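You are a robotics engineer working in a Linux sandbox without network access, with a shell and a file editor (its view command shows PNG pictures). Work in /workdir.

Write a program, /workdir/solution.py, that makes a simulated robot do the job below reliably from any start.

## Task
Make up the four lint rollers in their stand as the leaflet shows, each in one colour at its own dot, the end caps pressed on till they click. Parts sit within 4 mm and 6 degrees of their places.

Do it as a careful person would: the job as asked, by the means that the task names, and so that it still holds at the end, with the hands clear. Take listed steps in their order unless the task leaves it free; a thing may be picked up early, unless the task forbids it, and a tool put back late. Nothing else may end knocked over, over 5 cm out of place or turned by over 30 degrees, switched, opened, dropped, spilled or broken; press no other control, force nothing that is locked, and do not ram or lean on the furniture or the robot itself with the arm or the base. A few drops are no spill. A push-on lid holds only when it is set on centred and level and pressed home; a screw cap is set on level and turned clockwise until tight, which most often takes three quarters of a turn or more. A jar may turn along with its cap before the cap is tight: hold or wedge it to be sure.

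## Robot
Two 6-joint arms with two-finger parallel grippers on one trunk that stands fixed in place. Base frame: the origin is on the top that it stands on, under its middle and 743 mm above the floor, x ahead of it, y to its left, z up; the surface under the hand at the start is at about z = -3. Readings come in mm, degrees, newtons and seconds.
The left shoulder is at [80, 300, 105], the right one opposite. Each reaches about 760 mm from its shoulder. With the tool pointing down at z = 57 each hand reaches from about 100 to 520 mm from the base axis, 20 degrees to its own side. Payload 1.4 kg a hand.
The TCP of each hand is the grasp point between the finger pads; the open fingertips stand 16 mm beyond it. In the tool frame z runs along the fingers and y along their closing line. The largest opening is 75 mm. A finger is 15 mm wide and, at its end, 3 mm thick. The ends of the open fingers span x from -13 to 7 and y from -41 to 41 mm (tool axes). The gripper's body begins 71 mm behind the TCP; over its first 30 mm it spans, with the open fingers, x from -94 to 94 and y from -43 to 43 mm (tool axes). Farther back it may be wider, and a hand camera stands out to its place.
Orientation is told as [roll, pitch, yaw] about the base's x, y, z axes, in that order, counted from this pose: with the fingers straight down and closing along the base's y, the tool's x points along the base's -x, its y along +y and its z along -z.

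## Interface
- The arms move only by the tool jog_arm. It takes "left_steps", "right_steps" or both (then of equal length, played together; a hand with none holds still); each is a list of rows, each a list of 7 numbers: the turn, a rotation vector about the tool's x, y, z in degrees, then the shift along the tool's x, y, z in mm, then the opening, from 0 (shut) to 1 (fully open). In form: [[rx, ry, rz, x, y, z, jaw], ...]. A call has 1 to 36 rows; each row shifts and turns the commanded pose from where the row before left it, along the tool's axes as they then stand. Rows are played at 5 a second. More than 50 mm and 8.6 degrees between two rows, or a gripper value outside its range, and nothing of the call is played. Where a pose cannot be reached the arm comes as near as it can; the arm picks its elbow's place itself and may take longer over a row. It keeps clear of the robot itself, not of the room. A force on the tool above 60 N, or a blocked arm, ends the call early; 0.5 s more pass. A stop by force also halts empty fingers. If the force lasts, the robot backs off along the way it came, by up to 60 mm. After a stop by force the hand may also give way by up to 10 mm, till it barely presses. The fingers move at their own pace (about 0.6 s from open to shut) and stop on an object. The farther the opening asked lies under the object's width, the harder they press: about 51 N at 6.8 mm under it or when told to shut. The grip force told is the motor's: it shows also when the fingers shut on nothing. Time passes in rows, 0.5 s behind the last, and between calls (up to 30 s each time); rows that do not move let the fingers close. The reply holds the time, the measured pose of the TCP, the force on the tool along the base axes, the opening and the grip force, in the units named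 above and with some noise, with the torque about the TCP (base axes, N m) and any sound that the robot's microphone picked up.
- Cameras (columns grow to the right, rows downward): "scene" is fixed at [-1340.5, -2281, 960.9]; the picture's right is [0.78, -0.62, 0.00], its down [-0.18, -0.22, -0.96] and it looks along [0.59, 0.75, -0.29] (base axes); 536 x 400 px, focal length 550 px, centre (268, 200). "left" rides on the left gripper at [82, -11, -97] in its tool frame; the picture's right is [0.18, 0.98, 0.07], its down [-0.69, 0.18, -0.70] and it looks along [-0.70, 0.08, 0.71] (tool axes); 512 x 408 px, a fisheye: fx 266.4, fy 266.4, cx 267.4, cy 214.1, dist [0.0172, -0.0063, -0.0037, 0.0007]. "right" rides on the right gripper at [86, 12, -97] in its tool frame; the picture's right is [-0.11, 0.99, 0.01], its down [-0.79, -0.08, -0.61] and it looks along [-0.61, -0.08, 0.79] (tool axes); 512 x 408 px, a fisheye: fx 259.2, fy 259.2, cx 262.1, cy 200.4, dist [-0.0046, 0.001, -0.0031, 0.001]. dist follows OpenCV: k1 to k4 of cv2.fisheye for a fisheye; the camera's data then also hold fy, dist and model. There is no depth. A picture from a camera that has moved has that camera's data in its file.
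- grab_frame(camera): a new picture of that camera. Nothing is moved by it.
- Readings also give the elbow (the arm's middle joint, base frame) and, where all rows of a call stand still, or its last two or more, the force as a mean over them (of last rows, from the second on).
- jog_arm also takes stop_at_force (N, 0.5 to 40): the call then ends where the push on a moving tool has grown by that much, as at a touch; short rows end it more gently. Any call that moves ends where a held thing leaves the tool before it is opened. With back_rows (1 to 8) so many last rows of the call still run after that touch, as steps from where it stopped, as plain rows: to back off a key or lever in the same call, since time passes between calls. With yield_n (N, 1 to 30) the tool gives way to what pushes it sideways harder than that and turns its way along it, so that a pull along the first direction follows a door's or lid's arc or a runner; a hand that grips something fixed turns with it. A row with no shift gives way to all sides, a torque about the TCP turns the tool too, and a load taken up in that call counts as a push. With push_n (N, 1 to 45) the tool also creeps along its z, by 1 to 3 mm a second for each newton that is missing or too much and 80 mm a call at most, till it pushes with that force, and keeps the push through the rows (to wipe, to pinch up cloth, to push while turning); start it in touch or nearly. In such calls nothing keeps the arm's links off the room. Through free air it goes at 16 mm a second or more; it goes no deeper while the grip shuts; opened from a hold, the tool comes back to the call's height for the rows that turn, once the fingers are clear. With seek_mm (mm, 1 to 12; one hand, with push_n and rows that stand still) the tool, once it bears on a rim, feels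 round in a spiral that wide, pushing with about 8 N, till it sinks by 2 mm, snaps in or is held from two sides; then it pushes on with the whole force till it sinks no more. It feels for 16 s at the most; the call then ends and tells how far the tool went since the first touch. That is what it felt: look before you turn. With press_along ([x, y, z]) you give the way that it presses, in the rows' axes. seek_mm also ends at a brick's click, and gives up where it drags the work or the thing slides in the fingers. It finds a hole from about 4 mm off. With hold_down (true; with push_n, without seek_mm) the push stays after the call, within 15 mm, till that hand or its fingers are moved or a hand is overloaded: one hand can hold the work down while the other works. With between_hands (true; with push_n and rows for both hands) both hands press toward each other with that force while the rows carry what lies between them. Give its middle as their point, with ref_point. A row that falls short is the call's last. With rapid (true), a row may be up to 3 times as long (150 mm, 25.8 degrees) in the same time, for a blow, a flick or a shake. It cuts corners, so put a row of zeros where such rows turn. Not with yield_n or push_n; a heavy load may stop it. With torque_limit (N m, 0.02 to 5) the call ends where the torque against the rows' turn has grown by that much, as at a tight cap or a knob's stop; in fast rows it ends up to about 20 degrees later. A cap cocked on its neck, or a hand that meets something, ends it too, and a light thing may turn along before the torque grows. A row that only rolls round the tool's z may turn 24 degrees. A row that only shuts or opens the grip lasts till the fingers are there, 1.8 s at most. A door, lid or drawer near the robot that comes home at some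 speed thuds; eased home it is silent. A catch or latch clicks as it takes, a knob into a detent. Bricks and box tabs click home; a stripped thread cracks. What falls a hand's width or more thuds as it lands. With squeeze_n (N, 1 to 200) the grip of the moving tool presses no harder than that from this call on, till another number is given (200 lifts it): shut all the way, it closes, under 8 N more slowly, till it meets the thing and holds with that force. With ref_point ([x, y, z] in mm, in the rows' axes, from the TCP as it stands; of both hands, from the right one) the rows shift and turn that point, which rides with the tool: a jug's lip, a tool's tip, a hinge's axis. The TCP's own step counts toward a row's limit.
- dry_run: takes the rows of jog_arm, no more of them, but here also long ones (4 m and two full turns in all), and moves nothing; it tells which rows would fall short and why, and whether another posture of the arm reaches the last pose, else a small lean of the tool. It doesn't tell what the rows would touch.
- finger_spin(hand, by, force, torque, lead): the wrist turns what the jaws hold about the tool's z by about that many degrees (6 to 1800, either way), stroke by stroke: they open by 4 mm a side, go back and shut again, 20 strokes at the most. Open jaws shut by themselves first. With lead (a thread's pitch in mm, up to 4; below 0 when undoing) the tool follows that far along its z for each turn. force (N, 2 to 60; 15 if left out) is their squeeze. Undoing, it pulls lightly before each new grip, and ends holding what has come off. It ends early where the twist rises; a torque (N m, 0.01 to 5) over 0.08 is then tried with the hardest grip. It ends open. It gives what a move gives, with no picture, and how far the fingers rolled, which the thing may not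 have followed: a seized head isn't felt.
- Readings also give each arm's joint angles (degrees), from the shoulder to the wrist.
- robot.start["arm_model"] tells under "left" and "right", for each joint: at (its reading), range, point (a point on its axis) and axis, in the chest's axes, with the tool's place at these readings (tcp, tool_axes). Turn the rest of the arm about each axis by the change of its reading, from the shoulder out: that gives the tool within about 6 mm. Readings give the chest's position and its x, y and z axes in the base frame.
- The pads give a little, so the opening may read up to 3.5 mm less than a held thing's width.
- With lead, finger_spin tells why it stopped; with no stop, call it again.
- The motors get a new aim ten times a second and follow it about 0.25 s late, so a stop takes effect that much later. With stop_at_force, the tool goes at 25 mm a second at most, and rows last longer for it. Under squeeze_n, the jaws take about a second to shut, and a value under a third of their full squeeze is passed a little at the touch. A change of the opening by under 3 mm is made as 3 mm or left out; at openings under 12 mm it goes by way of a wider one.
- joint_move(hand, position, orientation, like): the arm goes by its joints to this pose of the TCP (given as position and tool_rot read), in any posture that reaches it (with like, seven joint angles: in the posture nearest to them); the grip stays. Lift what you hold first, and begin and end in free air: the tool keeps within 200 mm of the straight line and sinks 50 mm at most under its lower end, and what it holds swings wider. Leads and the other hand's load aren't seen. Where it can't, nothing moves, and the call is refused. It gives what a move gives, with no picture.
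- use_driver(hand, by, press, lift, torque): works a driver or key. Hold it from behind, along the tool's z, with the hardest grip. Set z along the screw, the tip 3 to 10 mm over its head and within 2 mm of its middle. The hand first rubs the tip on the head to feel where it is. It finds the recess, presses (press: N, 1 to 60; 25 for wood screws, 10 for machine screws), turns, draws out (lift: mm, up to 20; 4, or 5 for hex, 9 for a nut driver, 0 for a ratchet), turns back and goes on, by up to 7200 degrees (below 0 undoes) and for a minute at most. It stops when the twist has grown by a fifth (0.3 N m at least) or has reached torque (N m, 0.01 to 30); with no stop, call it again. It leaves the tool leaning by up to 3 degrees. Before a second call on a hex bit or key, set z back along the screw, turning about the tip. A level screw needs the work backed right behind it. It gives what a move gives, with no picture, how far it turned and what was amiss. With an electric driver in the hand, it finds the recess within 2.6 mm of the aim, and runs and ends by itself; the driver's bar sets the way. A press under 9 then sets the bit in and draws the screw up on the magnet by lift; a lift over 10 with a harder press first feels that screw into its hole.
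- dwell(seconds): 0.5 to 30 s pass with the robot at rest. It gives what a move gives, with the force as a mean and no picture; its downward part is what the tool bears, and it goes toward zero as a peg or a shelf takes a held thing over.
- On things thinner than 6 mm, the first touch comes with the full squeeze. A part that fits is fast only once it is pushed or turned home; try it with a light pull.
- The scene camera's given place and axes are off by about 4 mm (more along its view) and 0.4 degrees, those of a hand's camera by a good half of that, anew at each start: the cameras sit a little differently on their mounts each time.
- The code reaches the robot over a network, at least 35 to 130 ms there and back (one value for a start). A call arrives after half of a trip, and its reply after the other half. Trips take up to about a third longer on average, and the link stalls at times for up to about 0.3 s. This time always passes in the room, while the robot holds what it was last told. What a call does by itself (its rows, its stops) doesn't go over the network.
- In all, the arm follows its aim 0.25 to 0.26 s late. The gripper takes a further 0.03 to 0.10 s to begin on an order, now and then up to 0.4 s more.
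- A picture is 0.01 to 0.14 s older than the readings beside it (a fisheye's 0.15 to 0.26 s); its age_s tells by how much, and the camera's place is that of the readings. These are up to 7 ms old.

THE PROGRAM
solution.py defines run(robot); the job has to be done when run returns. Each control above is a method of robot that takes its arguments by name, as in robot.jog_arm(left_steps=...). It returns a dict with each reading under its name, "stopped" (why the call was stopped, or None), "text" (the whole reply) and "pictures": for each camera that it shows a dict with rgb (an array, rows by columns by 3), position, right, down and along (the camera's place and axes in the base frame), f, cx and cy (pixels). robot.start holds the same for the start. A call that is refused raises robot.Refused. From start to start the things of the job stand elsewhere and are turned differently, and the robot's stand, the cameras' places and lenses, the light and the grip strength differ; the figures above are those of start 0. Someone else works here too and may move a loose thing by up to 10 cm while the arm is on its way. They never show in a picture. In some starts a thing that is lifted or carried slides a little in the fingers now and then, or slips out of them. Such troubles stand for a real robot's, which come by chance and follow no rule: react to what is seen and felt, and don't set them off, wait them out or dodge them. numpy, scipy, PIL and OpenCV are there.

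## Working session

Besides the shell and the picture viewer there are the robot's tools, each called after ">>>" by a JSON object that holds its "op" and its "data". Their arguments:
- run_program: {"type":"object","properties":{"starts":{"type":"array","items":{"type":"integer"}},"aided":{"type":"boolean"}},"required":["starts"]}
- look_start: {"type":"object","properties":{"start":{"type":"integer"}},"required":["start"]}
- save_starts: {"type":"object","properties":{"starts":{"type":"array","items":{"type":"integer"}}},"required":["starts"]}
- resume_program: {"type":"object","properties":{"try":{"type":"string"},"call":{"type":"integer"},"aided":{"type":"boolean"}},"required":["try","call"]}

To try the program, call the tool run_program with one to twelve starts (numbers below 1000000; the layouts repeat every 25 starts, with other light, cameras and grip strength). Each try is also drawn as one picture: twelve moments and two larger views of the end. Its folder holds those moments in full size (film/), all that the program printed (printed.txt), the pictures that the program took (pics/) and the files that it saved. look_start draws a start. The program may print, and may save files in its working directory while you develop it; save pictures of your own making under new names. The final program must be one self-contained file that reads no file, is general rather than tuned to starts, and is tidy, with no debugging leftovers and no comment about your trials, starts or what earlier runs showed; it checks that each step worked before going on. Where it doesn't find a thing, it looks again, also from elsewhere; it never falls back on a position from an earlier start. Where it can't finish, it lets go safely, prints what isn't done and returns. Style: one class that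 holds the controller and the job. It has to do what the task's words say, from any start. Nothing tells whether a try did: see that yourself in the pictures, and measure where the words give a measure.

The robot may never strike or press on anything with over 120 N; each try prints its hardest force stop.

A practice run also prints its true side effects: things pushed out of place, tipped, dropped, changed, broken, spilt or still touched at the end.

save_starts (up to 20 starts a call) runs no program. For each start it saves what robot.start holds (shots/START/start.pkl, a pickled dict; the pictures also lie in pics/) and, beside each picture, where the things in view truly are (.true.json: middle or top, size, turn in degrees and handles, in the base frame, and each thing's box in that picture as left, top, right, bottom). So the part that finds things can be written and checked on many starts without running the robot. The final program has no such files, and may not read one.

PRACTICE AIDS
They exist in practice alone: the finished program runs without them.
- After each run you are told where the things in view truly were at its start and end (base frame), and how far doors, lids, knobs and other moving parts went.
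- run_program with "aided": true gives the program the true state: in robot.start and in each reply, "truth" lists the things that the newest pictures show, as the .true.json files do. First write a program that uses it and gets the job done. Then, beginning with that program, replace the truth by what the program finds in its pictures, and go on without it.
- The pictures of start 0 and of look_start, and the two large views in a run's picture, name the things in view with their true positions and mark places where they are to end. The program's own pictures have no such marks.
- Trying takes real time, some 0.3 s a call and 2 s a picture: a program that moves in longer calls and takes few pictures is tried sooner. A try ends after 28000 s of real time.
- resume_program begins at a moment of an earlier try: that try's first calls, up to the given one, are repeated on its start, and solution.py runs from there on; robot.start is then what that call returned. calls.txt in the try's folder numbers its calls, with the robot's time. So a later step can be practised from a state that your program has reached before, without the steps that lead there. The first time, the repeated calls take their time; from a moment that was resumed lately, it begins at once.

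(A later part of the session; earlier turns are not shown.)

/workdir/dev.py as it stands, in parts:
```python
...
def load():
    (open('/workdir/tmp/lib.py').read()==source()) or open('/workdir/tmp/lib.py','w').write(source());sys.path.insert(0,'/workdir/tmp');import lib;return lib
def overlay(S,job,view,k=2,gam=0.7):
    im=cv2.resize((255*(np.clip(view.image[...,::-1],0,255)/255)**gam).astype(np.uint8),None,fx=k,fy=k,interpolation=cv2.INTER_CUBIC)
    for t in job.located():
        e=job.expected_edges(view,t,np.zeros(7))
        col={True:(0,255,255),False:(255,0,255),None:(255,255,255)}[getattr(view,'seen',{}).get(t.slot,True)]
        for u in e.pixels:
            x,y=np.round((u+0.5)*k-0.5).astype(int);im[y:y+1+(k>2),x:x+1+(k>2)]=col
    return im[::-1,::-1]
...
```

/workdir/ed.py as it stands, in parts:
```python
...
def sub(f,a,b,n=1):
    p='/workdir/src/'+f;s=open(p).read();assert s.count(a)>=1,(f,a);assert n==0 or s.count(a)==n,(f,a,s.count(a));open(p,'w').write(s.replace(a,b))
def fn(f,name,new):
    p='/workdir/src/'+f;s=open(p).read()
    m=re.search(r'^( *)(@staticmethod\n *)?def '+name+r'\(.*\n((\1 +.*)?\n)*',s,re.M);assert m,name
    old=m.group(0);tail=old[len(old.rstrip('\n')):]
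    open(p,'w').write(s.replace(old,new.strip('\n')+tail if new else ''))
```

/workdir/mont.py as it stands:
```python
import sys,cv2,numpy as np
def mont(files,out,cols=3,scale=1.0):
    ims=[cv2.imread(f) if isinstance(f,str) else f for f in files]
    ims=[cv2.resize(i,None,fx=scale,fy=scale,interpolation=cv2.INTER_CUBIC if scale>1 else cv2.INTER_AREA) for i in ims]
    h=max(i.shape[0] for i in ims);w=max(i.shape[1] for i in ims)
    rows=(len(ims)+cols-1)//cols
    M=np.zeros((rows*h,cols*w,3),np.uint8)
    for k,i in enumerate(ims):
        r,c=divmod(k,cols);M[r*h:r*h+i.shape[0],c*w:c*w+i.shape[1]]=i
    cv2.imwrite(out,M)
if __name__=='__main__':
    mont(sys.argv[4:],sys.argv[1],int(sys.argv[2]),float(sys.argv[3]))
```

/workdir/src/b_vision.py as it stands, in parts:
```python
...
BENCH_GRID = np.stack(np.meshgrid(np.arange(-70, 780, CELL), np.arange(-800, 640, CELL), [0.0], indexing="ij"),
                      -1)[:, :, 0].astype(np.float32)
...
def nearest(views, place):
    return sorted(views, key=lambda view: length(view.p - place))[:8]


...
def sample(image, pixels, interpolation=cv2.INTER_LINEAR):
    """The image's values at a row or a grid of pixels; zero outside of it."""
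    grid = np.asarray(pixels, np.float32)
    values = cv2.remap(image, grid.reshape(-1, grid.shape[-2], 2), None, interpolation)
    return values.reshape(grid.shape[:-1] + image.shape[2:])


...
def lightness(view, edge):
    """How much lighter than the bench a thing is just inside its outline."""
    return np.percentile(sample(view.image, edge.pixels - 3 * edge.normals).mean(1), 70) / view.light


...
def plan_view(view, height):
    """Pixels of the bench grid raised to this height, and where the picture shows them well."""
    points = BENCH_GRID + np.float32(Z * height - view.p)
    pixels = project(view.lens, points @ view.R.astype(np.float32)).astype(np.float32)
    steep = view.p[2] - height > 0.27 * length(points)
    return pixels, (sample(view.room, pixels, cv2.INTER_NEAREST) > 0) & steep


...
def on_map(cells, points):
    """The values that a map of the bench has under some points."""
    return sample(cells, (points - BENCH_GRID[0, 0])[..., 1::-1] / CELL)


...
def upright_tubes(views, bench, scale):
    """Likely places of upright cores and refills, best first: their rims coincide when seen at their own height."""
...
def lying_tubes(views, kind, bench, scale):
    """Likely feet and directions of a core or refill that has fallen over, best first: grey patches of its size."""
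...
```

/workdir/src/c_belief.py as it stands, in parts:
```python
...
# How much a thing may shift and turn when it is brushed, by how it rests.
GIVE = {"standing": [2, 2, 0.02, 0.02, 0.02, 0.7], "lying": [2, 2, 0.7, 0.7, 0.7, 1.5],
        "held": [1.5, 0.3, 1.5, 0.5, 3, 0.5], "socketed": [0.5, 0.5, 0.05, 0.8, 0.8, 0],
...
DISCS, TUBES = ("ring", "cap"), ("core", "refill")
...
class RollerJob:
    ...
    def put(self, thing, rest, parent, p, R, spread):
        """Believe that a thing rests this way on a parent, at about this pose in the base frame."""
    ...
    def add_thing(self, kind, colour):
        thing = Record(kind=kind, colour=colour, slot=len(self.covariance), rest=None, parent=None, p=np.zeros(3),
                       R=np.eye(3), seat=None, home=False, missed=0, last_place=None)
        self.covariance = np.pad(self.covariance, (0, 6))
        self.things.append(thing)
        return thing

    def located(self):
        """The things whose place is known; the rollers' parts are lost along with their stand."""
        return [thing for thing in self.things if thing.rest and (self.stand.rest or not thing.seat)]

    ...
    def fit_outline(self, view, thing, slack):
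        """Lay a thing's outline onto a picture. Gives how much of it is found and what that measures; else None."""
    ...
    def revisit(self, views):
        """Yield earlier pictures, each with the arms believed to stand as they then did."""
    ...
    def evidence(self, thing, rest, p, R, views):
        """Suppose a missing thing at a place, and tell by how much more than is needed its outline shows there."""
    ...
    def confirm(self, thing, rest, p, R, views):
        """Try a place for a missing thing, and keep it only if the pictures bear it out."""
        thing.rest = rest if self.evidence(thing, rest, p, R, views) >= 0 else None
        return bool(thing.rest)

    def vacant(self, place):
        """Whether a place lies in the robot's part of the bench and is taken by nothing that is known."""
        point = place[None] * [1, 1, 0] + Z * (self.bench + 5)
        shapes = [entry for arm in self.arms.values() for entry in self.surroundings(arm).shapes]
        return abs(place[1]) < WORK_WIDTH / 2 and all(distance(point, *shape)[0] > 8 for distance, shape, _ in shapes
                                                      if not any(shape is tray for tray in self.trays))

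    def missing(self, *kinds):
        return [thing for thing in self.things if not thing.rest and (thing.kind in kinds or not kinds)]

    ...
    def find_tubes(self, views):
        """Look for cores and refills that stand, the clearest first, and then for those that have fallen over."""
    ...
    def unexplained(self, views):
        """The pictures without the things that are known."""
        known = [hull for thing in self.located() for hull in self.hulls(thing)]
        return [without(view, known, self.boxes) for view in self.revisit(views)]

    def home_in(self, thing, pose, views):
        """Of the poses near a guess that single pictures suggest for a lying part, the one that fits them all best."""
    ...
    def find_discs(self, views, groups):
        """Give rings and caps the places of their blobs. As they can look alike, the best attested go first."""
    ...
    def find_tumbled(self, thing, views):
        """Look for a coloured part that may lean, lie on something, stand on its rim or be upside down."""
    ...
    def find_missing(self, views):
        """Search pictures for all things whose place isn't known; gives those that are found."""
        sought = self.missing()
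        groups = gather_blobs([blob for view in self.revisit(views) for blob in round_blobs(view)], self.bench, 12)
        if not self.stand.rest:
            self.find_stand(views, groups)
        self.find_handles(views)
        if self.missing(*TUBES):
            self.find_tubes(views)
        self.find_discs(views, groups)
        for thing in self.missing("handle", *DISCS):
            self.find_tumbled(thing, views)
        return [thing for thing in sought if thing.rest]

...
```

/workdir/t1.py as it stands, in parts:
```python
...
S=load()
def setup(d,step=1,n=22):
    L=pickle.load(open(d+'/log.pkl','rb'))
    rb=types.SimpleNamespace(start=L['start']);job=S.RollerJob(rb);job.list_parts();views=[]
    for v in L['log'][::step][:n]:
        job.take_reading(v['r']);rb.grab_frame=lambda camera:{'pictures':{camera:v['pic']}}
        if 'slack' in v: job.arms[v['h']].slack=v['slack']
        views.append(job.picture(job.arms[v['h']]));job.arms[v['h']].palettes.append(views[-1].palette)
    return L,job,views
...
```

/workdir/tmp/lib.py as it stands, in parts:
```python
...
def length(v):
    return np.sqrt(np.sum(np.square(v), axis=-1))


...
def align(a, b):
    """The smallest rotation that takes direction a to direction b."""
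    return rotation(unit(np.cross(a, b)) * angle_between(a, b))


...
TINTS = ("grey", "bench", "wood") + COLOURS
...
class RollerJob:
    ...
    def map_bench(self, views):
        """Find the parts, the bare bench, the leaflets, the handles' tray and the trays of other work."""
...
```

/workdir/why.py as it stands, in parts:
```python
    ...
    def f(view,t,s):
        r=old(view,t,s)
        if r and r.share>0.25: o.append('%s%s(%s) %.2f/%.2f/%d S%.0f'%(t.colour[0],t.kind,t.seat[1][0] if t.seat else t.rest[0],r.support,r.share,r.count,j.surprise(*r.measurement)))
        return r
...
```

```bash
cd /workdir && cat t101.py && cat t98.py && cat dev.py && grep -n "def leaflet_boxes" -A42 src/b_vision.py
```

```text
"""offline survey against the state that the run went on with"""
from t1 import *
for d in sys.argv[1:]:
    t=time.time();L,j,views=setup(d);j.map_bench(views);dt=time.time()-t
    c=pickle.load(open(sorted(glob.glob(d+'/c*.pkl'))[0],'rb'));o=[]
    for t in j.located():
        e=min([S.length(t.p-u.p) for u in c['things'] if u.rest and (u.kind,u.colour)==(t.kind,t.colour)]+[999])
        if e>12: o.append((t.kind,t.p.round().tolist()))
    ev=[]
    for t in j.located():
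        if t.colour=='grey': r=t.rest;ev.append(j.evidence(t,r,t.p,t.R,views));t.rest=r
    bx=lambda B:' '.join(str(np.r_[(b[0]-b[1]@(b[2]*[1,1,1]))[:2],(b[0]-b[1]@(b[2]*[1,-1,1]))[:2]].astype(int)) for b in B)
    same=len(j.boxes)==len(c['boxes']) and all(min(S.length(a[0]-b[0])+abs(a[2][1]-b[2][1]) for b in c['boxes'])<25 or a[2][1]>400 for a in j.boxes)
    pickle.dump((j.bare,j.foreign),open(d+'/maps.pk','wb'))
    print(d[5:],'%.0fs'%dt,'missing',[(x.kind,x.colour) for x in j.missing()],'differs',o,'ev %.2f'%min(ev),'bare %.2f'%min(S.on_map(j.bare,t.p[None])[0] for t in j.located() if t.colour=='grey'),'' if same else 'BOXES '+bx(j.boxes)+' | '+bx(c['boxes']),flush=True)
"""t98.py runs : at each FOUND line replay the last five pictures: tube finds (true) and finds of imaginary tubes (false)"""
from show import *
import re
for run in sys.argv[1:]:
    d=rd(run);c=pickle.load(open(sorted(glob.glob(d+'/c*.pkl'))[0],'rb'));fs=sorted(glob.glob(d+'/v*.pkl'))
    for line in open(d+'/log.txt'):
        if ' FOUND (' not in line or 'None' in line: continue
        n=int(line.split()[0]);use=[f for f in fs if n-22<=int(f[-8:-4])<=n][-5:]
        L=[pickle.load(open(f,'rb')) for f in use];L=[l for l in L if not any(a.held for a in l[0]['arms'].values())]
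        if not L: continue
        j=job(S,L[-1][0]);j.bare,j.foreign=c['bare'],c.get('foreign',j.foreign);j.study_=j.study;views=[]
        for st,h,pic in L:
            j.take_reading(st['reading']);j.arms[h].slack=st['arms'][h].slack;j.robot=S.Record(grab_frame=lambda camera:{'pictures':{camera:pic}});views.append(j.picture(j.arms[h]))
        real=j.missing('core','refill');t0=time.time();j.find_tubes(views);dt=time.time()-t0
        if real: print(run,line.strip().replace('array','')[:90],'=>',*[(t.rest,*([str((j.middle(t)-S.Z*j.bench).round()),str(t.R[:,2])] if t.rest else [])) for t in real],'%.1fs'%dt,flush=True)
        if j.missing('core','refill'): continue
        fake=[j.add_thing(k,'grey') for k in('core','refill')];t0=time.time();j.find_tubes(views);dt=time.time()-t0
        for t in fake:
            if t.rest: print('   FALSE',run,n,t.kind,t.rest,j.middle(t).round(),t.R[:,2],[(round(float(f.support),2),round(f.share,1)) for v in j.revisit(views) for f in [j.fit_outline(v,t,0)] if f],'%.1fs'%dt,flush=True)
import glob,pickle,time,sys,numpy as np,cv2,types
np.set_printoptions(precision=2,suppress=True,linewidth=200)
def source(): return ''.join(open(f).read() for f in sorted(glob.glob('/workdir/src/[a-y]_*.py')))
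def load():
    (open('/workdir/tmp/lib.py').read()==source()) or open('/workdir/tmp/lib.py','w').write(source());sys.path.insert(0,'/workdir/tmp');import lib;return lib
def overlay(S,job,view,k=2,gam=0.7):
    im=cv2.resize((255*(np.clip(view.image[...,::-1],0,255)/255)**gam).astype(np.uint8),None,fx=k,fy=k,interpolation=cv2.INTER_CUBIC)
    for t in job.located():
        e=job.expected_edges(view,t,np.zeros(7))
        col={True:(0,255,255),False:(255,0,255),None:(255,255,255)}[getattr(view,'seen',{}).get(t.slot,True)]
        for u in e.pixels:
            x,y=np.round((u+0.5)*k-0.5).astype(int);im[y:y+1+(k>2),x:x+1+(k>2)]=col
    return im[::-1,::-1]
def compare(S,job,truth):
    out=[]
    for t in truth:
        n=t['name'].split();kind={'stand':'stand','handle':'handle','ring':'ring','core':'core','refill':'refill','cap':'cap'}[n[-1]]
        c=[x for x in job.located() if x.kind==kind and (n[0] not in S.COLOURS or x.colour==n[0])]
        if not c: out.append((t['name'],np.full(3,999.)));continue
        d=[job.pose(x)[0]+job.pose(x)[1][:,2]*job.scale*S.HEIGHT['socket' if kind=='stand' else kind]/2-t['centre'] for x in c]
        out.append((t['name'],min(d,key=np.linalg.norm)))
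    return out
def upgrade(st):
    st.setdefault('foreign',np.zeros((9,9),np.float32))
    arms=list(st['arms'].values())
    if len(arms[0].errors)==30:
        c=st['covariance']
        for k in (60,30): c=np.insert(np.insert(c,[k]*6,0,0),[k]*6,0,1)
        st['covariance']=c;arms[1].slot=36
        for a in arms: a.errors=np.r_[a.errors,np.zeros(6)]
        for t in st['things']: t.slot+=12
    if len(arms[0].errors)==36:
        c=st['covariance']
        for k in (60,24): c=np.insert(np.insert(c,[k]*3,0,0),[k]*3,0,1)
        for k in (24,63): c[k:k+3,k:k+3]=0.09*np.eye(3)
        st['covariance']=c;arms[1].slot=39
        for a in arms: a.errors=np.insert(a.errors,[24]*3,0)
        for t in st['things']: t.slot+=6
        st['things'].sort(key=lambda t:['stand','handle','ring','core','refill','cap'].index(t.kind))
    for t in st['things']: vars(t).setdefault('last_place',None)
    return st
def job(S,st):
    j=S.RollerJob.__new__(S.RollerJob);vars(j).update(upgrade(pickle.load(open(st,'rb')) if isinstance(st,str) else st));return j
351:def leaflet_boxes(views, bench):
352-    """Boxes round the leaflets that lean back behind the work, from the straight edges where they meet the bench."""
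353-    paper, bare = np.zeros((2,) + BENCH_GRID.shape[:2])
354-    for view in views:
355-        pixels, seen = plan_view(view, bench)
356-        tints = sample(view.tints, pixels, cv2.INTER_NEAREST)
357-        paper += seen & (tints == TINTS.index("grey")) & (sample(view.image.mean(2), pixels) > 2 * view.dark)
358-        bare += seen & (tints == TINTS.index("bench"))
359-    bare, paper = bare > 0.25 * paper, paper > 4 * bare
360-    front = BENCH_GRID[paper & np.roll(paper, -3, 0) & ~np.roll(paper, 1, 0) & np.roll(bare, 4, 0)].astype(float)
361-    front = front[front[:, 0] > 330]
362-    boxes = []
363-    while len(front) > 25:
364-        normals = turn(2, np.arange(-35, 35.1, 0.5)) @ X
365-        depths = (normals @ front.T / 2).astype(int) + 400
366-        votes = np.array([np.convolve(np.bincount(row, minlength=1200), np.ones(3), "same") for row in depths])
367-        i, depth = np.unravel_index(votes.argmax(), votes.shape)
368-        if votes[i, depth] < 25:
369-            break
370-        normal, along = normals[i], np.cross(Z, normals[i])
371-        on_line = front[np.abs(depths[i] - depth) <= 1]
372-        front = front[np.abs(depths[i] - depth) > 5]
373-        origin = normal * np.mean(on_line @ normal)
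374-        spots = np.arange(-900, 700, 4.0)
375-        behind = origin + 12 * normal + spots[:, None] * along
376-        gaps = spots[on_map(cv2.blur(bare.astype(np.float32), (5, 5)), behind) > 0.6]
377-        gaps = np.r_[spots[0], gaps, spots[-1]]
378-        for k in np.flatnonzero(np.histogram(on_line @ along, gaps)[0] >= 12):
379-            R = np.column_stack([normal, along, Z]) @ turn(1, 31)
380-            half = np.array([60, (gaps[k + 1] - gaps[k]) / 2, 175])
381-            boxes.append((origin + Z * bench + along * (gaps[k] + half[1]) + R @ (half * [1, 0, 1]), R, half))
382-    return boxes
383-
384-
```

```bash
cd /workdir && cat t1.py | head -40; cat ed.py; cat > t102.py <<'E'
"""standing tubes of the run's state: evidence details in the survey"""
from t1 import *
for d in sys.argv[1:]:
    L,j,views=setup(d);j.map_bench(views)
    c=pickle.load(open(sorted(glob.glob(d+'/c*.pkl'))[0],'rb'))
    print(d,'missing',[(x.kind) for x in j.missing()])
    for u in c['things']:
        if u.colour!='grey': continue
        m=[t for t in j.located() if t.colour=='grey' and S.length(t.p-u.p)<14]
        t=m[0] if m else j.add_thing(u.kind,'grey');p=t.p if m else u.p*[1,1,0]+S.Z*j.bench;r=t.rest
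        j.put(t,'standing',None,p,np.eye(3),[3,3,9,.02,.02,0]);o=[]
        for v in j.revisit(S.nearest(views,p)):
            f=j.fit_outline(v,t,0)
            if f and f.share>0.5:o.append('%.2f/%.2f'%(f.support,S.lightness(v,f.edge)))
        t.rest=r
        print('  ',u.kind,u.p.round(),t.kind if m else 'NOT FOUND',*o)
E
export OMP_NUM_THREADS=1; ls -d runs/03* | head -30; (timeout 300 python t102.py runs/032_81* > tmp/o1.txt &  timeout 300 python t102.py runs/026_7* runs/031_31* > tmp/o2.txt; wait); cat tmp/o1.txt tmp/o2.txt
```

```text
from dev import *
from mont import mont
S=load()
def setup(d,step=1,n=22):
    L=pickle.load(open(d+'/log.pkl','rb'))
    rb=types.SimpleNamespace(start=L['start']);job=S.RollerJob(rb);job.list_parts();views=[]
    for v in L['log'][::step][:n]:
        job.take_reading(v['r']);rb.grab_frame=lambda camera:{'pictures':{camera:v['pic']}}
        if 'slack' in v: job.arms[v['h']].slack=v['slack']
        views.append(job.picture(job.arms[v['h']]));job.arms[v['h']].palettes.append(views[-1].palette)
    return L,job,views
if __name__=='__main__':
  for d in sys.argv[1:]:
    t=time.time();L,job,views=setup(d)
    job.map_bench(views);print(d,'%.0fs bench %.1f scale %.3f'%(time.time()-t,job.bench,job.scale),[(x.kind,x.colour) for x in job.things if not x.rest])
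    if 'truth' not in L['start']: continue
    e=np.array([d for n,d in compare(S,job,L['start']['truth'])]);ok=abs(e).max(1)<20
    print('  err mean',e[ok].mean(0),'sd',e[ok].std(0),'missed',[t['centre'] for t,k in zip(L['start']['truth'],ok) if not k])
    print('  boxes',*[np.r_[(b[0]-b[1]@(b[2]*[1,1,1]))[:2],(b[0]-b[1]@(b[2]*[1,-1,1]))[:2]].astype(int) for b in job.boxes])
  mont([overlay(S,job,v,1) for v in job.revisit(views)],'tmp/a.png',5,0.78)
import re
def sub(f,a,b,n=1):
    p='/workdir/src/'+f;s=open(p).read();assert s.count(a)>=1,(f,a);assert n==0 or s.count(a)==n,(f,a,s.count(a));open(p,'w').write(s.replace(a,b))
def fn(f,name,new):
    p='/workdir/src/'+f;s=open(p).read()
    m=re.search(r'^( *)(@staticmethod\n *)?def '+name+r'\(.*\n((\1 +.*)?\n)*',s,re.M);assert m,name
    old=m.group(0);tail=old[len(old.rstrip('\n')):]
    open(p,'w').write(s.replace(old,new.strip('\n')+tail if new else ''))
runs/030_start34
runs/030_start39
runs/030_start40
runs/030_start43
runs/030_start44
runs/030_start6
runs/031_start25
runs/031_start27
runs/031_start31
runs/031_start41
runs/031_start42
runs/031_start56
runs/032_start26
runs/032_start29
runs/032_start30
runs/032_start32
runs/032_start33
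runs/032_start35
runs/032_start38
runs/032_start81Traceback (most recent call last):
  File "/workdir/t102.py", line 4, in <module>
    L,j,views=setup(d);j.map_bench(views)
              ~~~~~^^^
  File "/workdir/t1.py", line 5, in setup
    L=pickle.load(open(d+'/log.pkl','rb'))
                  ~~~~^^^^^^^^^^^^^^^^^^^
FileNotFoundError: [Errno 2] No such file or directory: 'runs/026_7*/log.pkl'
Traceback (most recent call last):
  File "/workdir/t102.py", line 4, in <module>
    L,j,views=setup(d);j.map_bench(views)
              ~~~~~^^^
  File "/workdir/t1.py", line 5, in setup
    L=pickle.load(open(d+'/log.pkl','rb'))
                  ~~~~^^^^^^^^^^^^^^^^^^^
FileNotFoundError: [Errno 2] No such file or directory: 'runs/032_81*/log.pkl'
```

```bash
cd /workdir; export OMP_NUM_THREADS=1; (timeout 300 python t102.py runs/032_start81 runs/031_start56 > tmp/o1.txt &  timeout 300 python t102.py runs/026_start7 runs/031_start31 > tmp/o2.txt; wait); cat tmp/o1.txt tmp/o2.txt; grep -n "def upright_tubes" -A48 src/b_vision.py; grep -n "def lightness" -A10 src/b_vision.py;  grep -n "def nearest" -A6 src/b_vision.py
```

```text
runs/032_start81 missing ['stand']
   core [414. 189.  -3.] core 0.86/1.06 0.62/1.04 0.91/0.85 0.90/1.05 0.87/0.94 0.95/0.79
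   core [517.  48.  -3.] refill 0.95/2.12 0.94/1.53 0.99/1.76 0.98/1.59
   core [198.  29.  -3.] core 0.90/1.37 0.85/1.13 0.80/1.01 0.83/1.15 0.76/0.52 0.83/1.51
   core [176. 118.  -3.] core 0.73/1.14 0.62/1.01 0.74/0.77 0.80/1.06 0.80/0.94
   refill [379.  51.  -3.] refill 0.94/2.74 0.99/2.04 0.95/1.75 0.96/2.23 0.97/1.98
   refill [292.  52.  -3.] refill 0.91/2.18 0.98/2.28 0.98/2.65 0.97/2.12 0.96/2.58
   refill [ 77. 143.  -3.] refill 0.94/2.63 0.79/2.90
   refill [ 419. -240.   20.] NOT FOUND 0.11/1.26 0.18/2.94 0.31/2.43 0.22/2.15 0.29/2.36 0.21/1.62 0.21/1.49 0.28/2.30
runs/031_start56 missing []
   core [415. 191.  -2.] core 0.97/0.95 0.85/0.93 0.92/0.72 0.93/0.93 0.90/0.85 0.97/0.70 0.92/0.77
   core [198.  30.  -2.] core 0.98/1.24 0.89/0.92 0.75/0.83 0.80/1.02 0.83/0.58
   core [176. 119.  -2.] core 0.89/0.89 0.72/0.94 0.80/0.69 0.80/1.01 0.88/0.91
   core [100.   6.  -2.] core 0.71/0.90 0.94/0.91 0.90/1.02 0.90/1.24
   refill [292.  53.  -2.] refill 0.90/1.94 0.97/1.98 0.95/2.42 0.95/1.73 0.96/1.85
   refill [379.  52.  -2.] refill 0.95/2.44 0.95/1.68 0.99/1.42 0.93/1.25 0.95/1.82 0.90/1.69
   refill [ 77. 144.  -2.] refill 0.81/2.31 0.76/2.42
   refill [524.  51.  -2.] refill 0.98/1.99 0.93/1.04 0.96/1.59 0.95/1.23 0.98/1.61
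runs/026_start7 missing ['core', 'core']
   core [275. 282. -11.] core 0.88/1.01 0.76/0.93 0.86/1.03 0.82/1.12 0.96/0.65 0.98/0.98
   core [514. 271. -11.] core 0.97/0.96 0.97/0.80 0.96/0.86 0.90/0.87 0.90/0.96 0.98/0.85 0.91/0.81
   core [141. 228. -11.] NOT FOUND 0.72/1.16
   core [154. 161. -11.] NOT FOUND 0.66/0.68 0.57/1.02
   refill [476. 187. -11.] refill 0.96/2.39 0.97/2.17 0.94/1.52 0.90/1.78 0.81/1.48 0.95/1.71 0.91/1.13
   refill [366.  42. -11.] refill 0.97/2.90 1.00/1.83 0.92/1.71 0.96/1.75 0.98/1.99
   refill [422. 150. -11.] refill 0.98/2.72 0.90/2.45 0.89/1.99 0.88/1.64 0.94/2.10 0.88/1.95
   refill [592. 180. -11.] refill 0.93/1.94 0.91/1.79 0.93/1.60 0.86/1.87 0.86/1.82 0.84/1.56
runs/031_start31 missing ['stand']
   core [414. 191.  -3.] core 0.82/1.30 0.88/1.35 0.94/0.97 0.93/1.30 0.87/1.19 0.95/1.01 0.95/1.04 0.91/1.06
   core [198.  31.  -3.] core 0.93/1.56 0.77/1.23 0.67/1.18 0.76/1.55 0.75/0.94
   core [176. 119.  -3.] core 0.90/1.23 0.83/1.26 0.81/0.99 0.93/1.17 0.82/1.28
   core [99.  6. -3.] NOT FOUND 0.63/1.38 0.88/1.33 0.85/1.63
   refill [378.  53.  -3.] refill 0.96/3.20 0.99/2.33 0.97/2.16 0.96/2.21 0.95/2.47
   refill [ 77. 144.  -3.] refill 0.91/3.22 0.96/3.37
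   refill [292.  54.  -3.] refill 0.90/2.57 0.96/2.65 0.94/3.11 0.97/2.22 0.97/2.28
   refill [523.  52.  -3.] refill 0.98/2.60 0.95/1.73 0.97/1.78 0.96/1.98 0.91/1.99
307:def upright_tubes(views, bench, scale):
308-    """Likely places of upright cores and refills, best first: their rims coincide when seen at their own height."""
309-    top = bench + HEIGHT["core"] * scale
310-    slopes, count = np.zeros((2,) + BENCH_GRID.shape[:2], np.float32), 0
311-    for view in views:
312-        pixels, seen = plan_view(view, top)
313-        slope = np.array(np.gradient(sample(np.log(view.image.mean(2) + 8), pixels)))
314-        slopes += seen * slope / (np.hypot(*slope) + 0.06)
315-        count = count + seen
316-    slopes /= count + 0.7
317-    grey = np.min([cv2.blur(np.where(seen > 0, shares["grey"], 0.8).astype(np.float32), (9, 9))
318-                   for shares, seen in (tint_shares(views, height) for height in (top - 5, (top + bench) / 2))], 0)
319-    offsets = np.mgrid[-15:16, -15:16] * CELL
320-    distance = np.hypot(*offsets) + 1e-9
321-
322-    def rim(radius):
323-        band = np.exp(-0.5 * ((distance - radius * scale) / 1.3) ** 2)
324-        return sum(cv2.filter2D(slopes[i], -1, band * offsets[i] / distance / band.sum()) for i in (0, 1))
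325-
326-    scores = {"core": rim(PROFILES["core"][0, 0]), "refill": (rim(PROFILES["refill"][0, 0] - 0.7)
327-                                                                - rim(RADIUS["refill"] + 0.7)) / 1.5}
328-    found = []
329-    for kind, score in scores.items():
330-        score = score * (grey > 0.75)
331-        found += [(score[cell], kind, BENCH_GRID[cell] + Z * bench) for cell in peaks(score, 0.15)]
332-    return [(kind, place) for _, kind, place in sorted(found, key=lambda entry: -entry[0])]
333-
334-
335-def lying_tubes(views, kind, bench, scale):
336-    """Likely feet and directions of a core or refill that has fallen over, best first: grey patches of its size."""
337-    radius, half = RADIUS[kind] * scale, HEIGHT[kind] * scale / 2
338-    shares, seen = tint_shares(views, bench + radius)
339-    grey = np.where(seen > 0, shares["grey"] ** 2, 0.5).astype(np.float32)
340-    frames, scores = turn(2, np.arange(0, 180, 6)), []
341-    for frame in frames:
342-        along, across = np.abs(np.tensordot(frame[:2, :2].T, np.mgrid[-35:36, -35:36] * CELL, 1))
343-        outside = np.maximum(along - half, across - radius)
344-        body, border = outside < 0, np.abs(outside - 6) < 4
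345-        scores.append(cv2.filter2D(grey, -1, body / body.sum() - border / border.sum()))
346-    score, heading = np.max(scores, 0), np.argmax(scores, 0)
347-    return [(BENCH_GRID[cell] + Z * (bench + radius) - half * frames[heading[cell], :, 0], frames[heading[cell], :, 0])
348-            for cell in peaks(score, 0.3)]
349-
350-
351-def leaflet_boxes(views, bench):
352-    """Boxes round the leaflets that lean back behind the work, from the straight edges where they meet the bench."""
353-    paper, bare = np.zeros((2,) + BENCH_GRID.shape[:2])
354-    for view in views:
355-        pixels, seen = plan_view(view, bench)
135:def lightness(view, edge):
136-    """How much lighter than the bench a thing is just inside its outline."""
137-    return np.percentile(sample(view.image, edge.pixels - 3 * edge.normals).mean(1), 70) / view.light
138-
139-
140-def match_edges(jacobian, offsets, merit, starts, widths):
141-    """The change, in standard deviations, that lays the outline best onto the edges, and each point's edge."""
142-    change = starts
143-    for width in widths:
144-        miss = offsets - (change @ jacobian.T)[..., None]
145-        fit = merit * np.exp(-0.5 * (miss / width) ** 2)
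38:def nearest(views, place):
39-    return sorted(views, key=lambda view: length(view.p - place))[:8]
40-
41-
42-def on_level(view, pixels, height):
43-    """Where the rays through these pixels meet the level plane at this height."""
44-    rays = pixel_rays(view.lens, pixels) @ view.R.T
```

```bash
cd /workdir; export OMP_NUM_THREADS=1; cat > t103.py <<'E'
from t1 import *
for d in sys.argv[1:]:
    L,j,views=setup(d);j.map_bench(views)
    c=pickle.load(open(sorted(glob.glob(d+'/c*.pkl'))[0],'rb'))
    cl=S.upright_tubes(list(j.revisit(views)),j.bench,j.scale)
    for t in j.things:
        if t.colour=='grey':t.rest=None
    print(d,len(cl))
    for u in c['things']:
        if u.colour!='grey': continue
        print('  ',u.kind,u.p.round(),[(i,k,j.vacant(f),round(float(S.on_map(j.bare,f[None])[0]),2)) for i,(k,f) in enumerate(cl) if S.length((f-u.p)[:2])<8])
E
(timeout 300 python t103.py runs/026_start7  > tmp/o1.txt &  timeout 300 python t103.py runs/031_start31 > tmp/o2.txt; wait); cat tmp/o1.txt tmp/o2.txt
```

```text
runs/026_start7 139
   core [275. 282. -11.] [(3, 'core', True, 0.89)]
   core [514. 271. -11.] [(5, 'core', True, 0.85)]
   core [141. 228. -11.] [(9, 'core', True, 0.49)]
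   core [154. 161. -11.] [(4, 'core', True, 0.71)]
   refill [476. 187. -11.] [(0, 'refill', True, 0.78)]
   refill [366.  42. -11.] [(1, 'refill', True, 0.82)]
   refill [422. 150. -11.] [(2, 'refill', True, 0.8)]
   refill [592. 180. -11.] [(8, 'refill', True, 0.66)]
runs/031_start31 150
   core [414. 191.  -3.] [(5, 'core', True, 0.86)]
   core [198.  31.  -3.] [(0, 'core', True, 0.88)]
   core [176. 119.  -3.] [(2, 'core', True, 0.89)]
   core [99.  6. -3.] [(1, 'core', True, 0.7)]
   refill [378.  53.  -3.] [(6, 'refill', True, 0.81)]
   refill [ 77. 144.  -3.] [(3, 'refill', True, 0.76)]
   refill [292.  54.  -3.] [(4, 'refill', True, 0.81)]
   refill [523.  52.  -3.] [(7, 'refill', True, 0.67)]
```

```bash
cd /workdir; export OMP_NUM_THREADS=1; cat > e1.py <<'E'
from ed import *
fn('c_belief.py','find_tubes','''
    def find_upright_tubes(self, views):
        """Look for cores and refills that stand, and take the clearest first."""
        claims = [(kind, foot) for kind, foot in upright_tubes(views, self.bench, self.scale)[:80]
                  if self.missing(kind) and on_map(self.bare, foot[None])[0] > 0.25 and self.vacant(foot)]
        claims = claims[:8 + 3 * len(self.missing(*TUBES))]
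        merits = [self.evidence(self.missing(kind)[0], "standing", foot, np.eye(3), views) for kind, foot in claims]
        for merit, (kind, foot) in sorted(zip(merits, claims), key=lambda pair: -pair[0]):
            if merit >= 0 and self.missing(kind) and self.vacant(foot):
                self.confirm(self.missing(kind)[0], "standing", foot, np.eye(3), views)

    def find_fallen_tube(self, thing, views):
        """Look for a core or refill that lies where the bench was bare."""
        patches = lying_tubes(self.unexplained(views), thing.kind, self.bench, self.scale)[:40]
        poses = [(foot, align(Z, axis)) for foot, axis in patches
                 if on_map(self.bare, foot[None] + 50 * axis)[0] > 0.5 and self.vacant(foot + 50 * axis)]
        for pose in poses[:3]:
            if self.confirm(thing, "lying", *self.home_in(thing, pose, views), views):
                return
''')
sub('c_belief.py','''            self.find_tubes(views)
        self.find_discs(views, groups)
        for thing in self.missing("handle", *DISCS):
            self.find_tumbled(thing, views)
''','''            self.find_upright_tubes(views)
        for thing in self.missing(*TUBES) if self.stand.rest else []:
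            self.find_fallen_tube(thing, views)
        self.find_discs(views, groups)
        for thing in self.missing("handle", *DISCS):
            self.find_tumbled(thing, views)
''')
E
python e1.py; grep -n "UNSEEN" src/*.py
cat > t104.py <<'E'
from t1 import *
ims=[]
for d in sys.argv[1:]:
    L,j,views=setup(d);j.map_bench(views)
    c=pickle.load(open(sorted(glob.glob(d+'/c*.pkl'))[0],'rb'))
    acc=np.zeros(S.BENCH_GRID.shape[:2]+(3,));n=np.zeros(S.BENCH_GRID.shape[:2]);paper,bare=np.zeros((2,)+n.shape)
    B=j.boxes;j.boxes=[]
    for v in j.unexplained(views):
        px,seen=S.plan_view(v,j.bench);acc+=seen[...,None]*S.sample(v.image,px);n+=seen
        t=S.sample(v.tints,px,cv2.INTER_NEAREST)
        paper+=seen&(t==S.TINTS.index('grey'))&(S.sample(v.image.mean(2),px)>2*v.dark);bare+=seen&(t==S.TINTS.index('bench'))
    a=np.ascontiguousarray((255*(np.clip(acc/np.maximum(n,1)[...,None],0,255)/255)**.7).astype(np.uint8)[...,::-1])
    b=np.zeros_like(a);b[bare>.25*paper]=(0,90,0);b[paper>4*bare]=255
    for im in(a,b):
      for BB,col in((c['boxes'],(255,0,0)),(B,(0,0,255))):
        for x in BB:
            e=[(x[0]-x[1]@(x[2]*[1,s,1])-S.BENCH_GRID[0,0])[:2][::-1]/S.CELL for s in(1,-1)];cv2.line(im,tuple(e[0].astype(int)),tuple(e[1].astype(int)),col,1)
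    ims+=[a[::-1,::-1],b[::-1,::-1]]
mont(ims,'tmp/a.png',2,1.0)
E
python -c "import dev;dev.load()"; timeout 300 python t104.py runs/028_start17 runs/032_start32
```

```text
src/b_vision.py:8:CELL, UNSEEN = 2.0, 0.55
src/c_belief.py:62:        self.bare, self.foreign = (np.full(BENCH_GRID.shape[:2], share, np.float32) for share in (UNSEEN, 0))
src/d_motion.py:299:        self.bare = cv2.blur(np.where(seen > 0, shares["bench"], np.float32(UNSEEN)), (35, 35))
src/d_motion.py:307:                self.bare[tray], self.foreign[tray] = UNSEEN, 0
```

View /workdir/tmp/a.png

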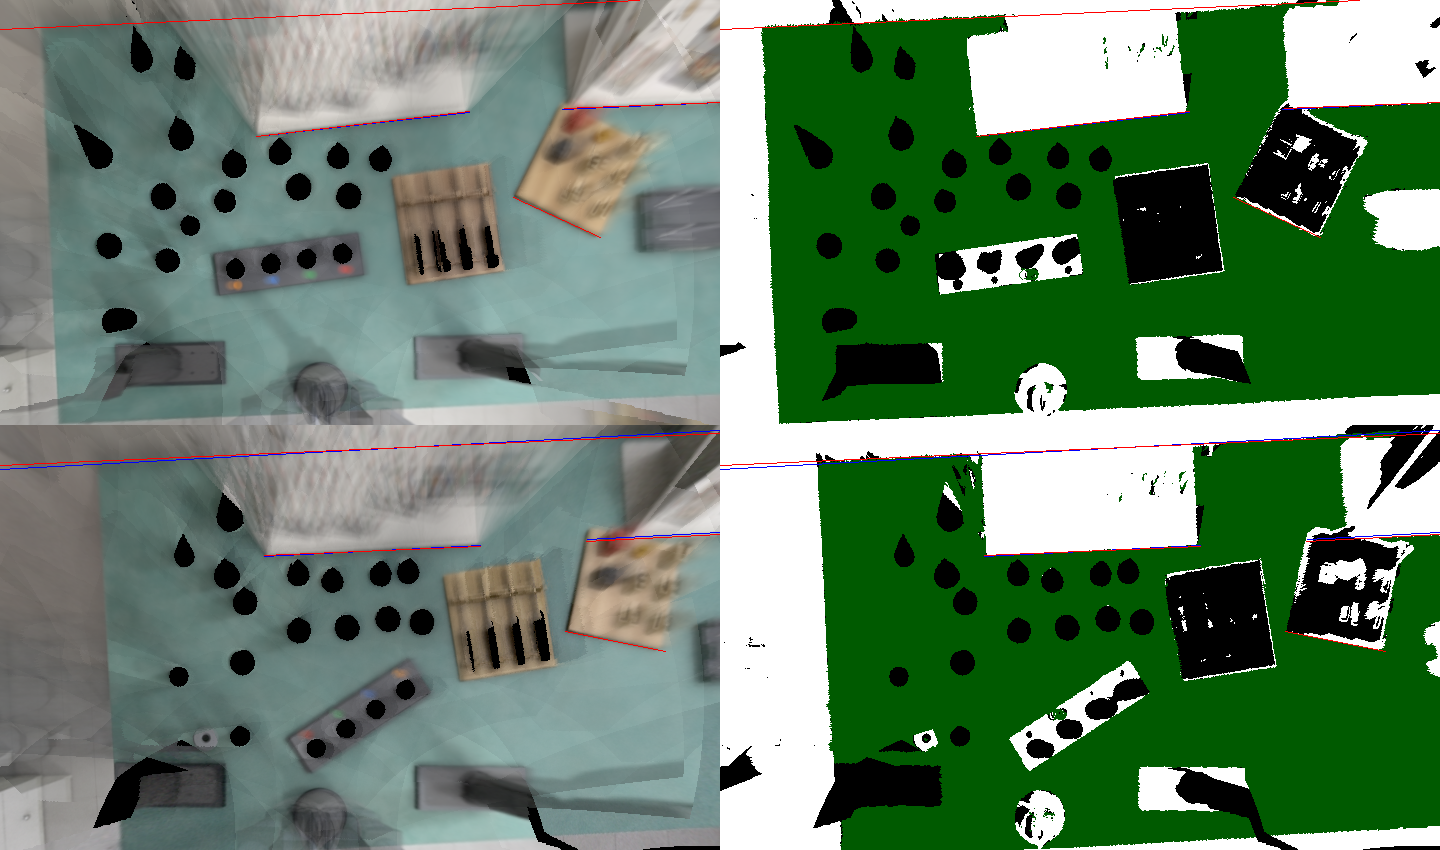

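```bash
cd /workdir; export OMP_NUM_THREADS=1; cat > e1.py <<'E'
from ed import *
sub('b_vision.py','''    front = BENCH_GRID[paper & np.roll(paper, -3, 0) & ~np.roll(paper, 1, 0) & np.roll(bare, 4, 0)].astype(float)
''','''    sheet = paper & np.roll(paper, -3, 0) & np.roll(paper, -8, 0)
    front = BENCH_GRID[sheet & ~np.roll(paper, 1, 0) & np.roll(bare, 4, 0)].astype(float)
''')
E
python e1.py; python -c "import dev;dev.load()"; sed -i 's/j.find_tubes(views)/ft(j,views)/g; s/^import re/import re\ndef ft(j,views):\n    j.find_upright_tubes(views)\n    for t in j.missing("core","refill"): j.find_fallen_tube(t,views)/; s/j.bare,j.foreign=c\[.bare.\],c.get(.foreign.,j.foreign)/j.bare,j.foreign=pickle.load(open(d+"\/maps.pk","rb"))/' t98.py
(timeout 560 python t101.py runs/032_* runs/031_* runs/030_* > tmp/o1.txt 2>&1 &  timeout 560 python t101.py runs/026_* runs/028_* > tmp/o2.txt 2>&1; wait); cat tmp/o1.txt tmp/o2.txt
```

```text
032_start26 15s missing [] differs [] ev 0.12 bare 0.75 
032_start29 14s missing [] differs [] ev 0.20 bare 0.71 
032_start30 14s missing [] differs [] ev 0.29 bare 0.76 
032_start32 21s missing [('core', 'grey')] differs [] ev 0.07 bare 0.68 BOXES [ 562 -876  547 -532] [ 537 -320  519  110] [ 765 -867  696  727] | [ 567 -871  550 -535] [ 539 -320  516  111] [ 771 -860  687  732] [ 327 -691  359 -530]
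032_start33 15s missing [] differs [] ev 0.15 bare 0.67 
032_start35 16s missing [] differs [] ev 0.12 bare 0.73 
032_start38 16s missing [] differs [] ev 0.16 bare 0.76 
032_start81 22s missing [('stand', 'black')] differs [('core', [99.0, 6.0, -4.0]), ('refill', [523.0, 50.0, -4.0])] ev 0.09 bare 0.66 
031_start25 16s missing [] differs [] ev 0.08 bare 0.73 
031_start27 16s missing [] differs [] ev 0.14 bare 0.72 
031_start31 19s missing [('stand', 'black')] differs [] ev 0.12 bare 0.68 
031_start41 14s missing [] differs [] ev 0.10 bare 0.77 
031_start42 23s missing [] differs [] ev 0.12 bare 0.74 
031_start56 15s missing [] differs [] ev 0.12 bare 0.67 
030_start34 15s missing [('ring', 'green')] differs [] ev 0.20 bare 0.69 
030_start39 16s missing [] differs [] ev 0.26 bare 0.77 
030_start40 18s missing [] differs [] ev 0.16 bare 0.77 
030_start43 25s missing [] differs [] ev 0.06 bare 0.76 
030_start44 14s missing [] differs [] ev 0.13 bare 0.70 
030_start6 15s missing [] differs [] ev 0.18 bare 0.67 
026_start10 15s missing [] differs [] ev 0.00 bare 0.72 
026_start11 14s missing [] differs [] ev 0.24 bare 0.73 BOXES [ 445 -933  464 -657] [ 482 -398  512   28] [ 646 -953  771  637] | [ 449 -929  465 -665] [ 481 -398  507   29] [ 658 -941  755  651] [ 667 -905  675   14]
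026_start12 14s missing [] differs [] ev 0.02 bare 0.75 
026_start13 15s missing [] differs [] ev 0.18 bare 0.76 BOXES [ 516 -874  505 -650] [ 492 -410  470   20] [ 715 -707  639  730] | [ 515 -874  503 -650] [ 491 -410  468   16] [ 726 -857  629  735] [ 721 -840  646   20]
026_start5 13s missing [] differs [] ev 0.16 bare 0.77 
026_start7 26s missing [('core', 'grey'), ('core', 'grey')] differs [] ev 0.21 bare 0.68 
026_start8 17s missing [] differs [] ev 0.15 bare 0.68 
026_start9 16s missing [('ring', 'green')] differs [('handle', [293.0, -499.0, 24.0])] ev 0.15 bare 0.67 
028_start1 17s missing [] differs [] ev 0.03 bare 0.75 
028_start14 15s missing [] differs [] ev 0.10 bare 0.78 
028_start15 15s missing [] differs [] ev 0.10 bare 0.77 
028_start16 15s missing [] differs [] ev 0.20 bare 0.75 
028_start17 14s missing [] differs [] ev 0.18 bare 0.74 
028_start9 24s missing [('ring', 'green')] differs [] ev 0.10 bare 0.67 
```

```bash
cd /workdir; export OMP_NUM_THREADS=1; cat > t105.py <<'E'
from t1 import *
for d in sys.argv[1:]:
    L,j,views=setup(d);j.map_bench(views)
    c=pickle.load(open(sorted(glob.glob(d+'/c*.pkl'))[0],'rb'))
    for T in (j.things,c['things']):
        for t in T:
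            if t.kind=='handle': print(t.colour,t.rest,t.p.round(),t.R[:,2])
    for t in j.things:
        if t.kind=='handle': r=t.rest;print(t.colour,j.evidence(t,r,t.p,t.R,views));t.rest=r
    print(len(L['log']))
    mont([overlay(S,j,v,1) for v in j.revisit(S.nearest(views,np.array([293,-499,24.]))[:6])],'tmp/a.png',3,1)
E
(timeout 200 python t105.py runs/026_start9 > tmp/o1.txt 2>&1 &  timeout 560 python t98.py 032_32 026_7 032_81 032_26 > tmp/o2.txt 2>&1; wait); cat tmp/o1.txt tmp/o2.txt
```

```text
red lying [ 292. -396.   23.] [1.   0.01 0.  ]
orange lying [ 292. -446.   23.] [1.   0.01 0.  ]
green lying [ 293. -499.   24.] [1.   0.02 0.  ]
blue lying [ 291. -348.   23.] [1.   0.02 0.  ]
red lying [ 293. -394.   22.] [ 1.    0.01 -0.  ]
orange lying [ 294. -444.   21.] [1.   0.01 0.  ]
green lying [ 314. -507.    7.] [ 1.   -0.02 -0.01]
blue lying [ 292. -347.   21.] [ 1.    0.02 -0.  ]
red 0.40333661659689723
orange 0.37753623188405794
green 0.2947115384615384
blue 0.41747967479674797
22
032_32 102 FOUND ('gcore1', 'standing', ([141., 227.,  45.]), ([ 0., -0.,  1.])) => ('standing', '[140. 228.  45.]', '[0. 0. 1.]') 0.9s
032_32 752 FOUND ('gcore0', 'lying', ([462., 282.,  17.]), ([-0.91,  0.42, -0.01])) => ('lying', '[461. 281.  19.]', '[-0.92  0.4   0.01]') 1.7s
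032_32 864 FOUND ('gcore1', 'lying', ([351., -90.,  13.]), ([0.81, 0.58, 0.04])) => ('lying', '[351. -90.  13.]', '[0.82 0.57 0.04]') 1.8s
032_32 1000 FOUND ('grefill3', 'lying', ([444., 173.,  21.]), ([-0.99,  0.12, -0.03])) => ('lying', '[443. 173.  22.]', '[-0.99  0.17 -0.02]') 1.3s
032_32 1037 FOUND ('grefill0', 'lying', ([323., -74.,  21.]), ([0.99, 0.14, 0.04])) => ('lying', '[324. -71.  19.]', '[ 0.99  0.14 -0.05]') 1.7s
032_81 273 FOUND ('rhandle', 'lying', ([ 342., -446.,   18.]), ([ 0.75,  0.66, -0.1 ])) => (None,) 0.8s
032_81 475 FOUND ('bhandle', 'lying', ([ 259., -361.,   15.]), ([ 0.99, -0.13, -0.  ])) => (None,) 0.7s
032_81 755 FOUND ('gcore3', 'standing', ([99.,  4., 47.]), ([ 0., -0.,  1.])) => ('standing', '[98.  2. 47.]', '[0. 0. 1.]') ('standing', '[524.  52.  48.]', '[0. 0. 1.]') 1.2s
032_81 1077 FOUND ('gring', 'standing', ([ 409., -112.,    5.]), ([-0., -0.,  1.])) => ('standing', '[524.  50.  48.]', '[0. 0. 1.]') 0.3s
032_81 1152 FOUND ('rring', 'lying', ([ 369., -121.,   15.]), ([ 0.52, -0.07,  0.85])) => ('standing', '[524.  48.  48.]', '[0. 0. 1.]') 0.4s
   FALSE 032_81 1152 core lying [161. 325.  27.] [-1.    0.06  0.  ] [(0.95, 0.7)] 2.6s
032_81 1261 FOUND ('gcore1', 'standing', ([518.,  43.,  47.]), ([ 0., -0.,  1.])) => ('lying', '[153. 215.  17.]', '[-0.28  0.96  0.01]') ('standing', '[526.  50.  48.]', '[0. 0. 1.]') 2.6s
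032_81 1342 FOUND ('gcore0', 'lying', ([152., 215.,  20.]), ([-0.27,  0.96,  0.04])) => ('lying', '[154. 218.  16.]', '[-0.28  0.96  0.04]') (None,) 4.1s
032_81 1421 FOUND ('gcore3', 'standing', ([554.,  42.,  47.]), ([0., 0., 1.])) => ('standing', '[554.  42.  47.]', '[0. 0. 1.]') (None,) 2.0s
032_81 1554 FOUND ('gcore1', 'lying', ([96., 11., 17.]), ([0.75, 0.66, 0.01])) => ('lying', '[95. 12. 16.]', '[0.76 0.65 0.02]') ('standing', '[516.  42.  48.]', '[0. 0. 1.]') 2.3s
   FALSE 032_81 1554 core lying [  19. -108.   12.] [ 0.18  0.98 -0.01] [(0.78, 0.6), (0.76, 0.6), (0.79, 1.0)] 3.0s
032_81 1676 FOUND ('gcore3', 'lying', ([  19., -108.,   16.]), ([0.19, 0.98, 0.  ])) => ('lying', '[  19. -108.   16.]', '[0.19 0.98 0.  ]') ('standing', '[520.  36.  48.]', '[0. 0. 1.]') 2.0s
032_81 1749 FOUND ('grefill3', 'lying', ([ 376., -169.,   21.]), ([-0.26,  0.97, -0.01])) => ('lying', '[ 376. -169.   22.]', '[-0.28  0.96  0.01]') (None,) 2.3s
032_81 1774 FOUND ('grefill2', 'standing', ([518.,  37.,  48.]), ([-0., -0.,  1.])) => ('standing', '[518.  36.  48.]', '[0. 0. 1.]') (None,) 1.3s
032_81 1817 FOUND ('gcap', 'standing', ([317., -92.,   8.]), ([0., 0., 1.])) => ('lying', '[ 312. -186.   22.]', '[0.02 1.   0.03]') 1.5s
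   FALSE 032_81 1817 refill lying [ 384. -109.   22.] [-0.53  0.85  0.01] [(0.63, 0.8), (0.89, 0.6), (0.8, 0.6), (0.83, 0.9)] 3.6s
032_81 1848 FOUND ('grefill3', 'lying', ([ 312., -188.,   22.]), ([ 0.03,  1.  , -0.02])) ('grefi => ('lying', '[ 311. -187.   24.]', '[ 0.03  1.   -0.01]') ('lying', '[ 385. -108.   25.]', '[-0.53  0.84  0.  ]') (None,) 3.1s
032_81 2006 FOUND ('ocap', 'standing', ([262., -96.,   8.]), ([0., 0., 1.])) => ('standing', '[168. 186.  48.]', '[0. 0. 1.]') 0.4s
032_81 2039 FOUND ('gcap', 'standing', ([ 309., -142.,    8.]), ([-0., -0.,  1.])) => (None,) 1.2s
032_81 2127 FOUND ('bcap', 'standing', ([ 391., -184.,    8.]), ([-0., -0.,  1.])) => (None,) 0.9s
032_26 654 FOUND ('gcore0', 'lying', ([385., 138.,  20.]), ([-0.56,  0.83, -0.08])) => ('lying', '[385. 138.  16.]', '[-0.59  0.81 -0.01]') 2.2s
   FALSE 032_26 654 core lying [ 515. -595.   28.] [1.   0.02 0.01] [(0.82, 0.6), (0.64, 0.6)] 3.4s
032_26 716 FOUND ('gcore2', 'lying', ([ 2., 77., 20.]), ([-0.77,  0.64,  0.02])) => ('lying', '[ 1. 77. 22.]', '[-0.77  0.64  0.06]') 1.9s
032_26 974 FOUND ('grefill2', 'lying', ([307., 109.,  24.]), ([-0.64,  0.77, -0.01])) => (None,) ('lying', '[310. 107.  22.]', '[-0.64  0.77 -0.02]') 3.4s
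032_26 1332 FOUND ('grefill1', 'lying', ([489., 238.,  27.]), ([-0.31,  0.95,  0.01])) => (None,) ('lying', '[314. 310.  48.]', '[0.67 0.57 0.48]') ('lying', '[362. 348.  25.]', '[-0.59  0.81  0.  ]') ('lying', '[496. 239.  23.]', '[-0.26  0.97 -0.02]') 5.7s
032_26 1406 FOUND ('grefill2', 'lying', ([328., 116.,  23.]), ([-0.64,  0.76, -0.  ])) => (None,) ('lying', '[328. 115.  23.]', '[-0.64  0.77 -0.01]') ('lying', '[313. 309.  48.]', '[0.65 0.57 0.5 ]') ('lying', '[359. 348.  26.]', '[-0.6  0.8 -0. ]') 5.5s
032_26 1487 FOUND ('ocap', 'lying', ([ 365., -193.,   21.]), ([ 0.11, -0.99, -0.1 ])) => (None,) ('lying', '[312. 306.  47.]', '[0.68 0.54 0.5 ]') (None,) 3.1s
032_26 1541 FOUND ('rcap', 'lying', ([331.,  71.,   8.]), ([-0., -0., -1.])) => (None,) ('lying', '[312. 311.  47.]', '[0.68 0.57 0.47]') (None,) 4.8s
```

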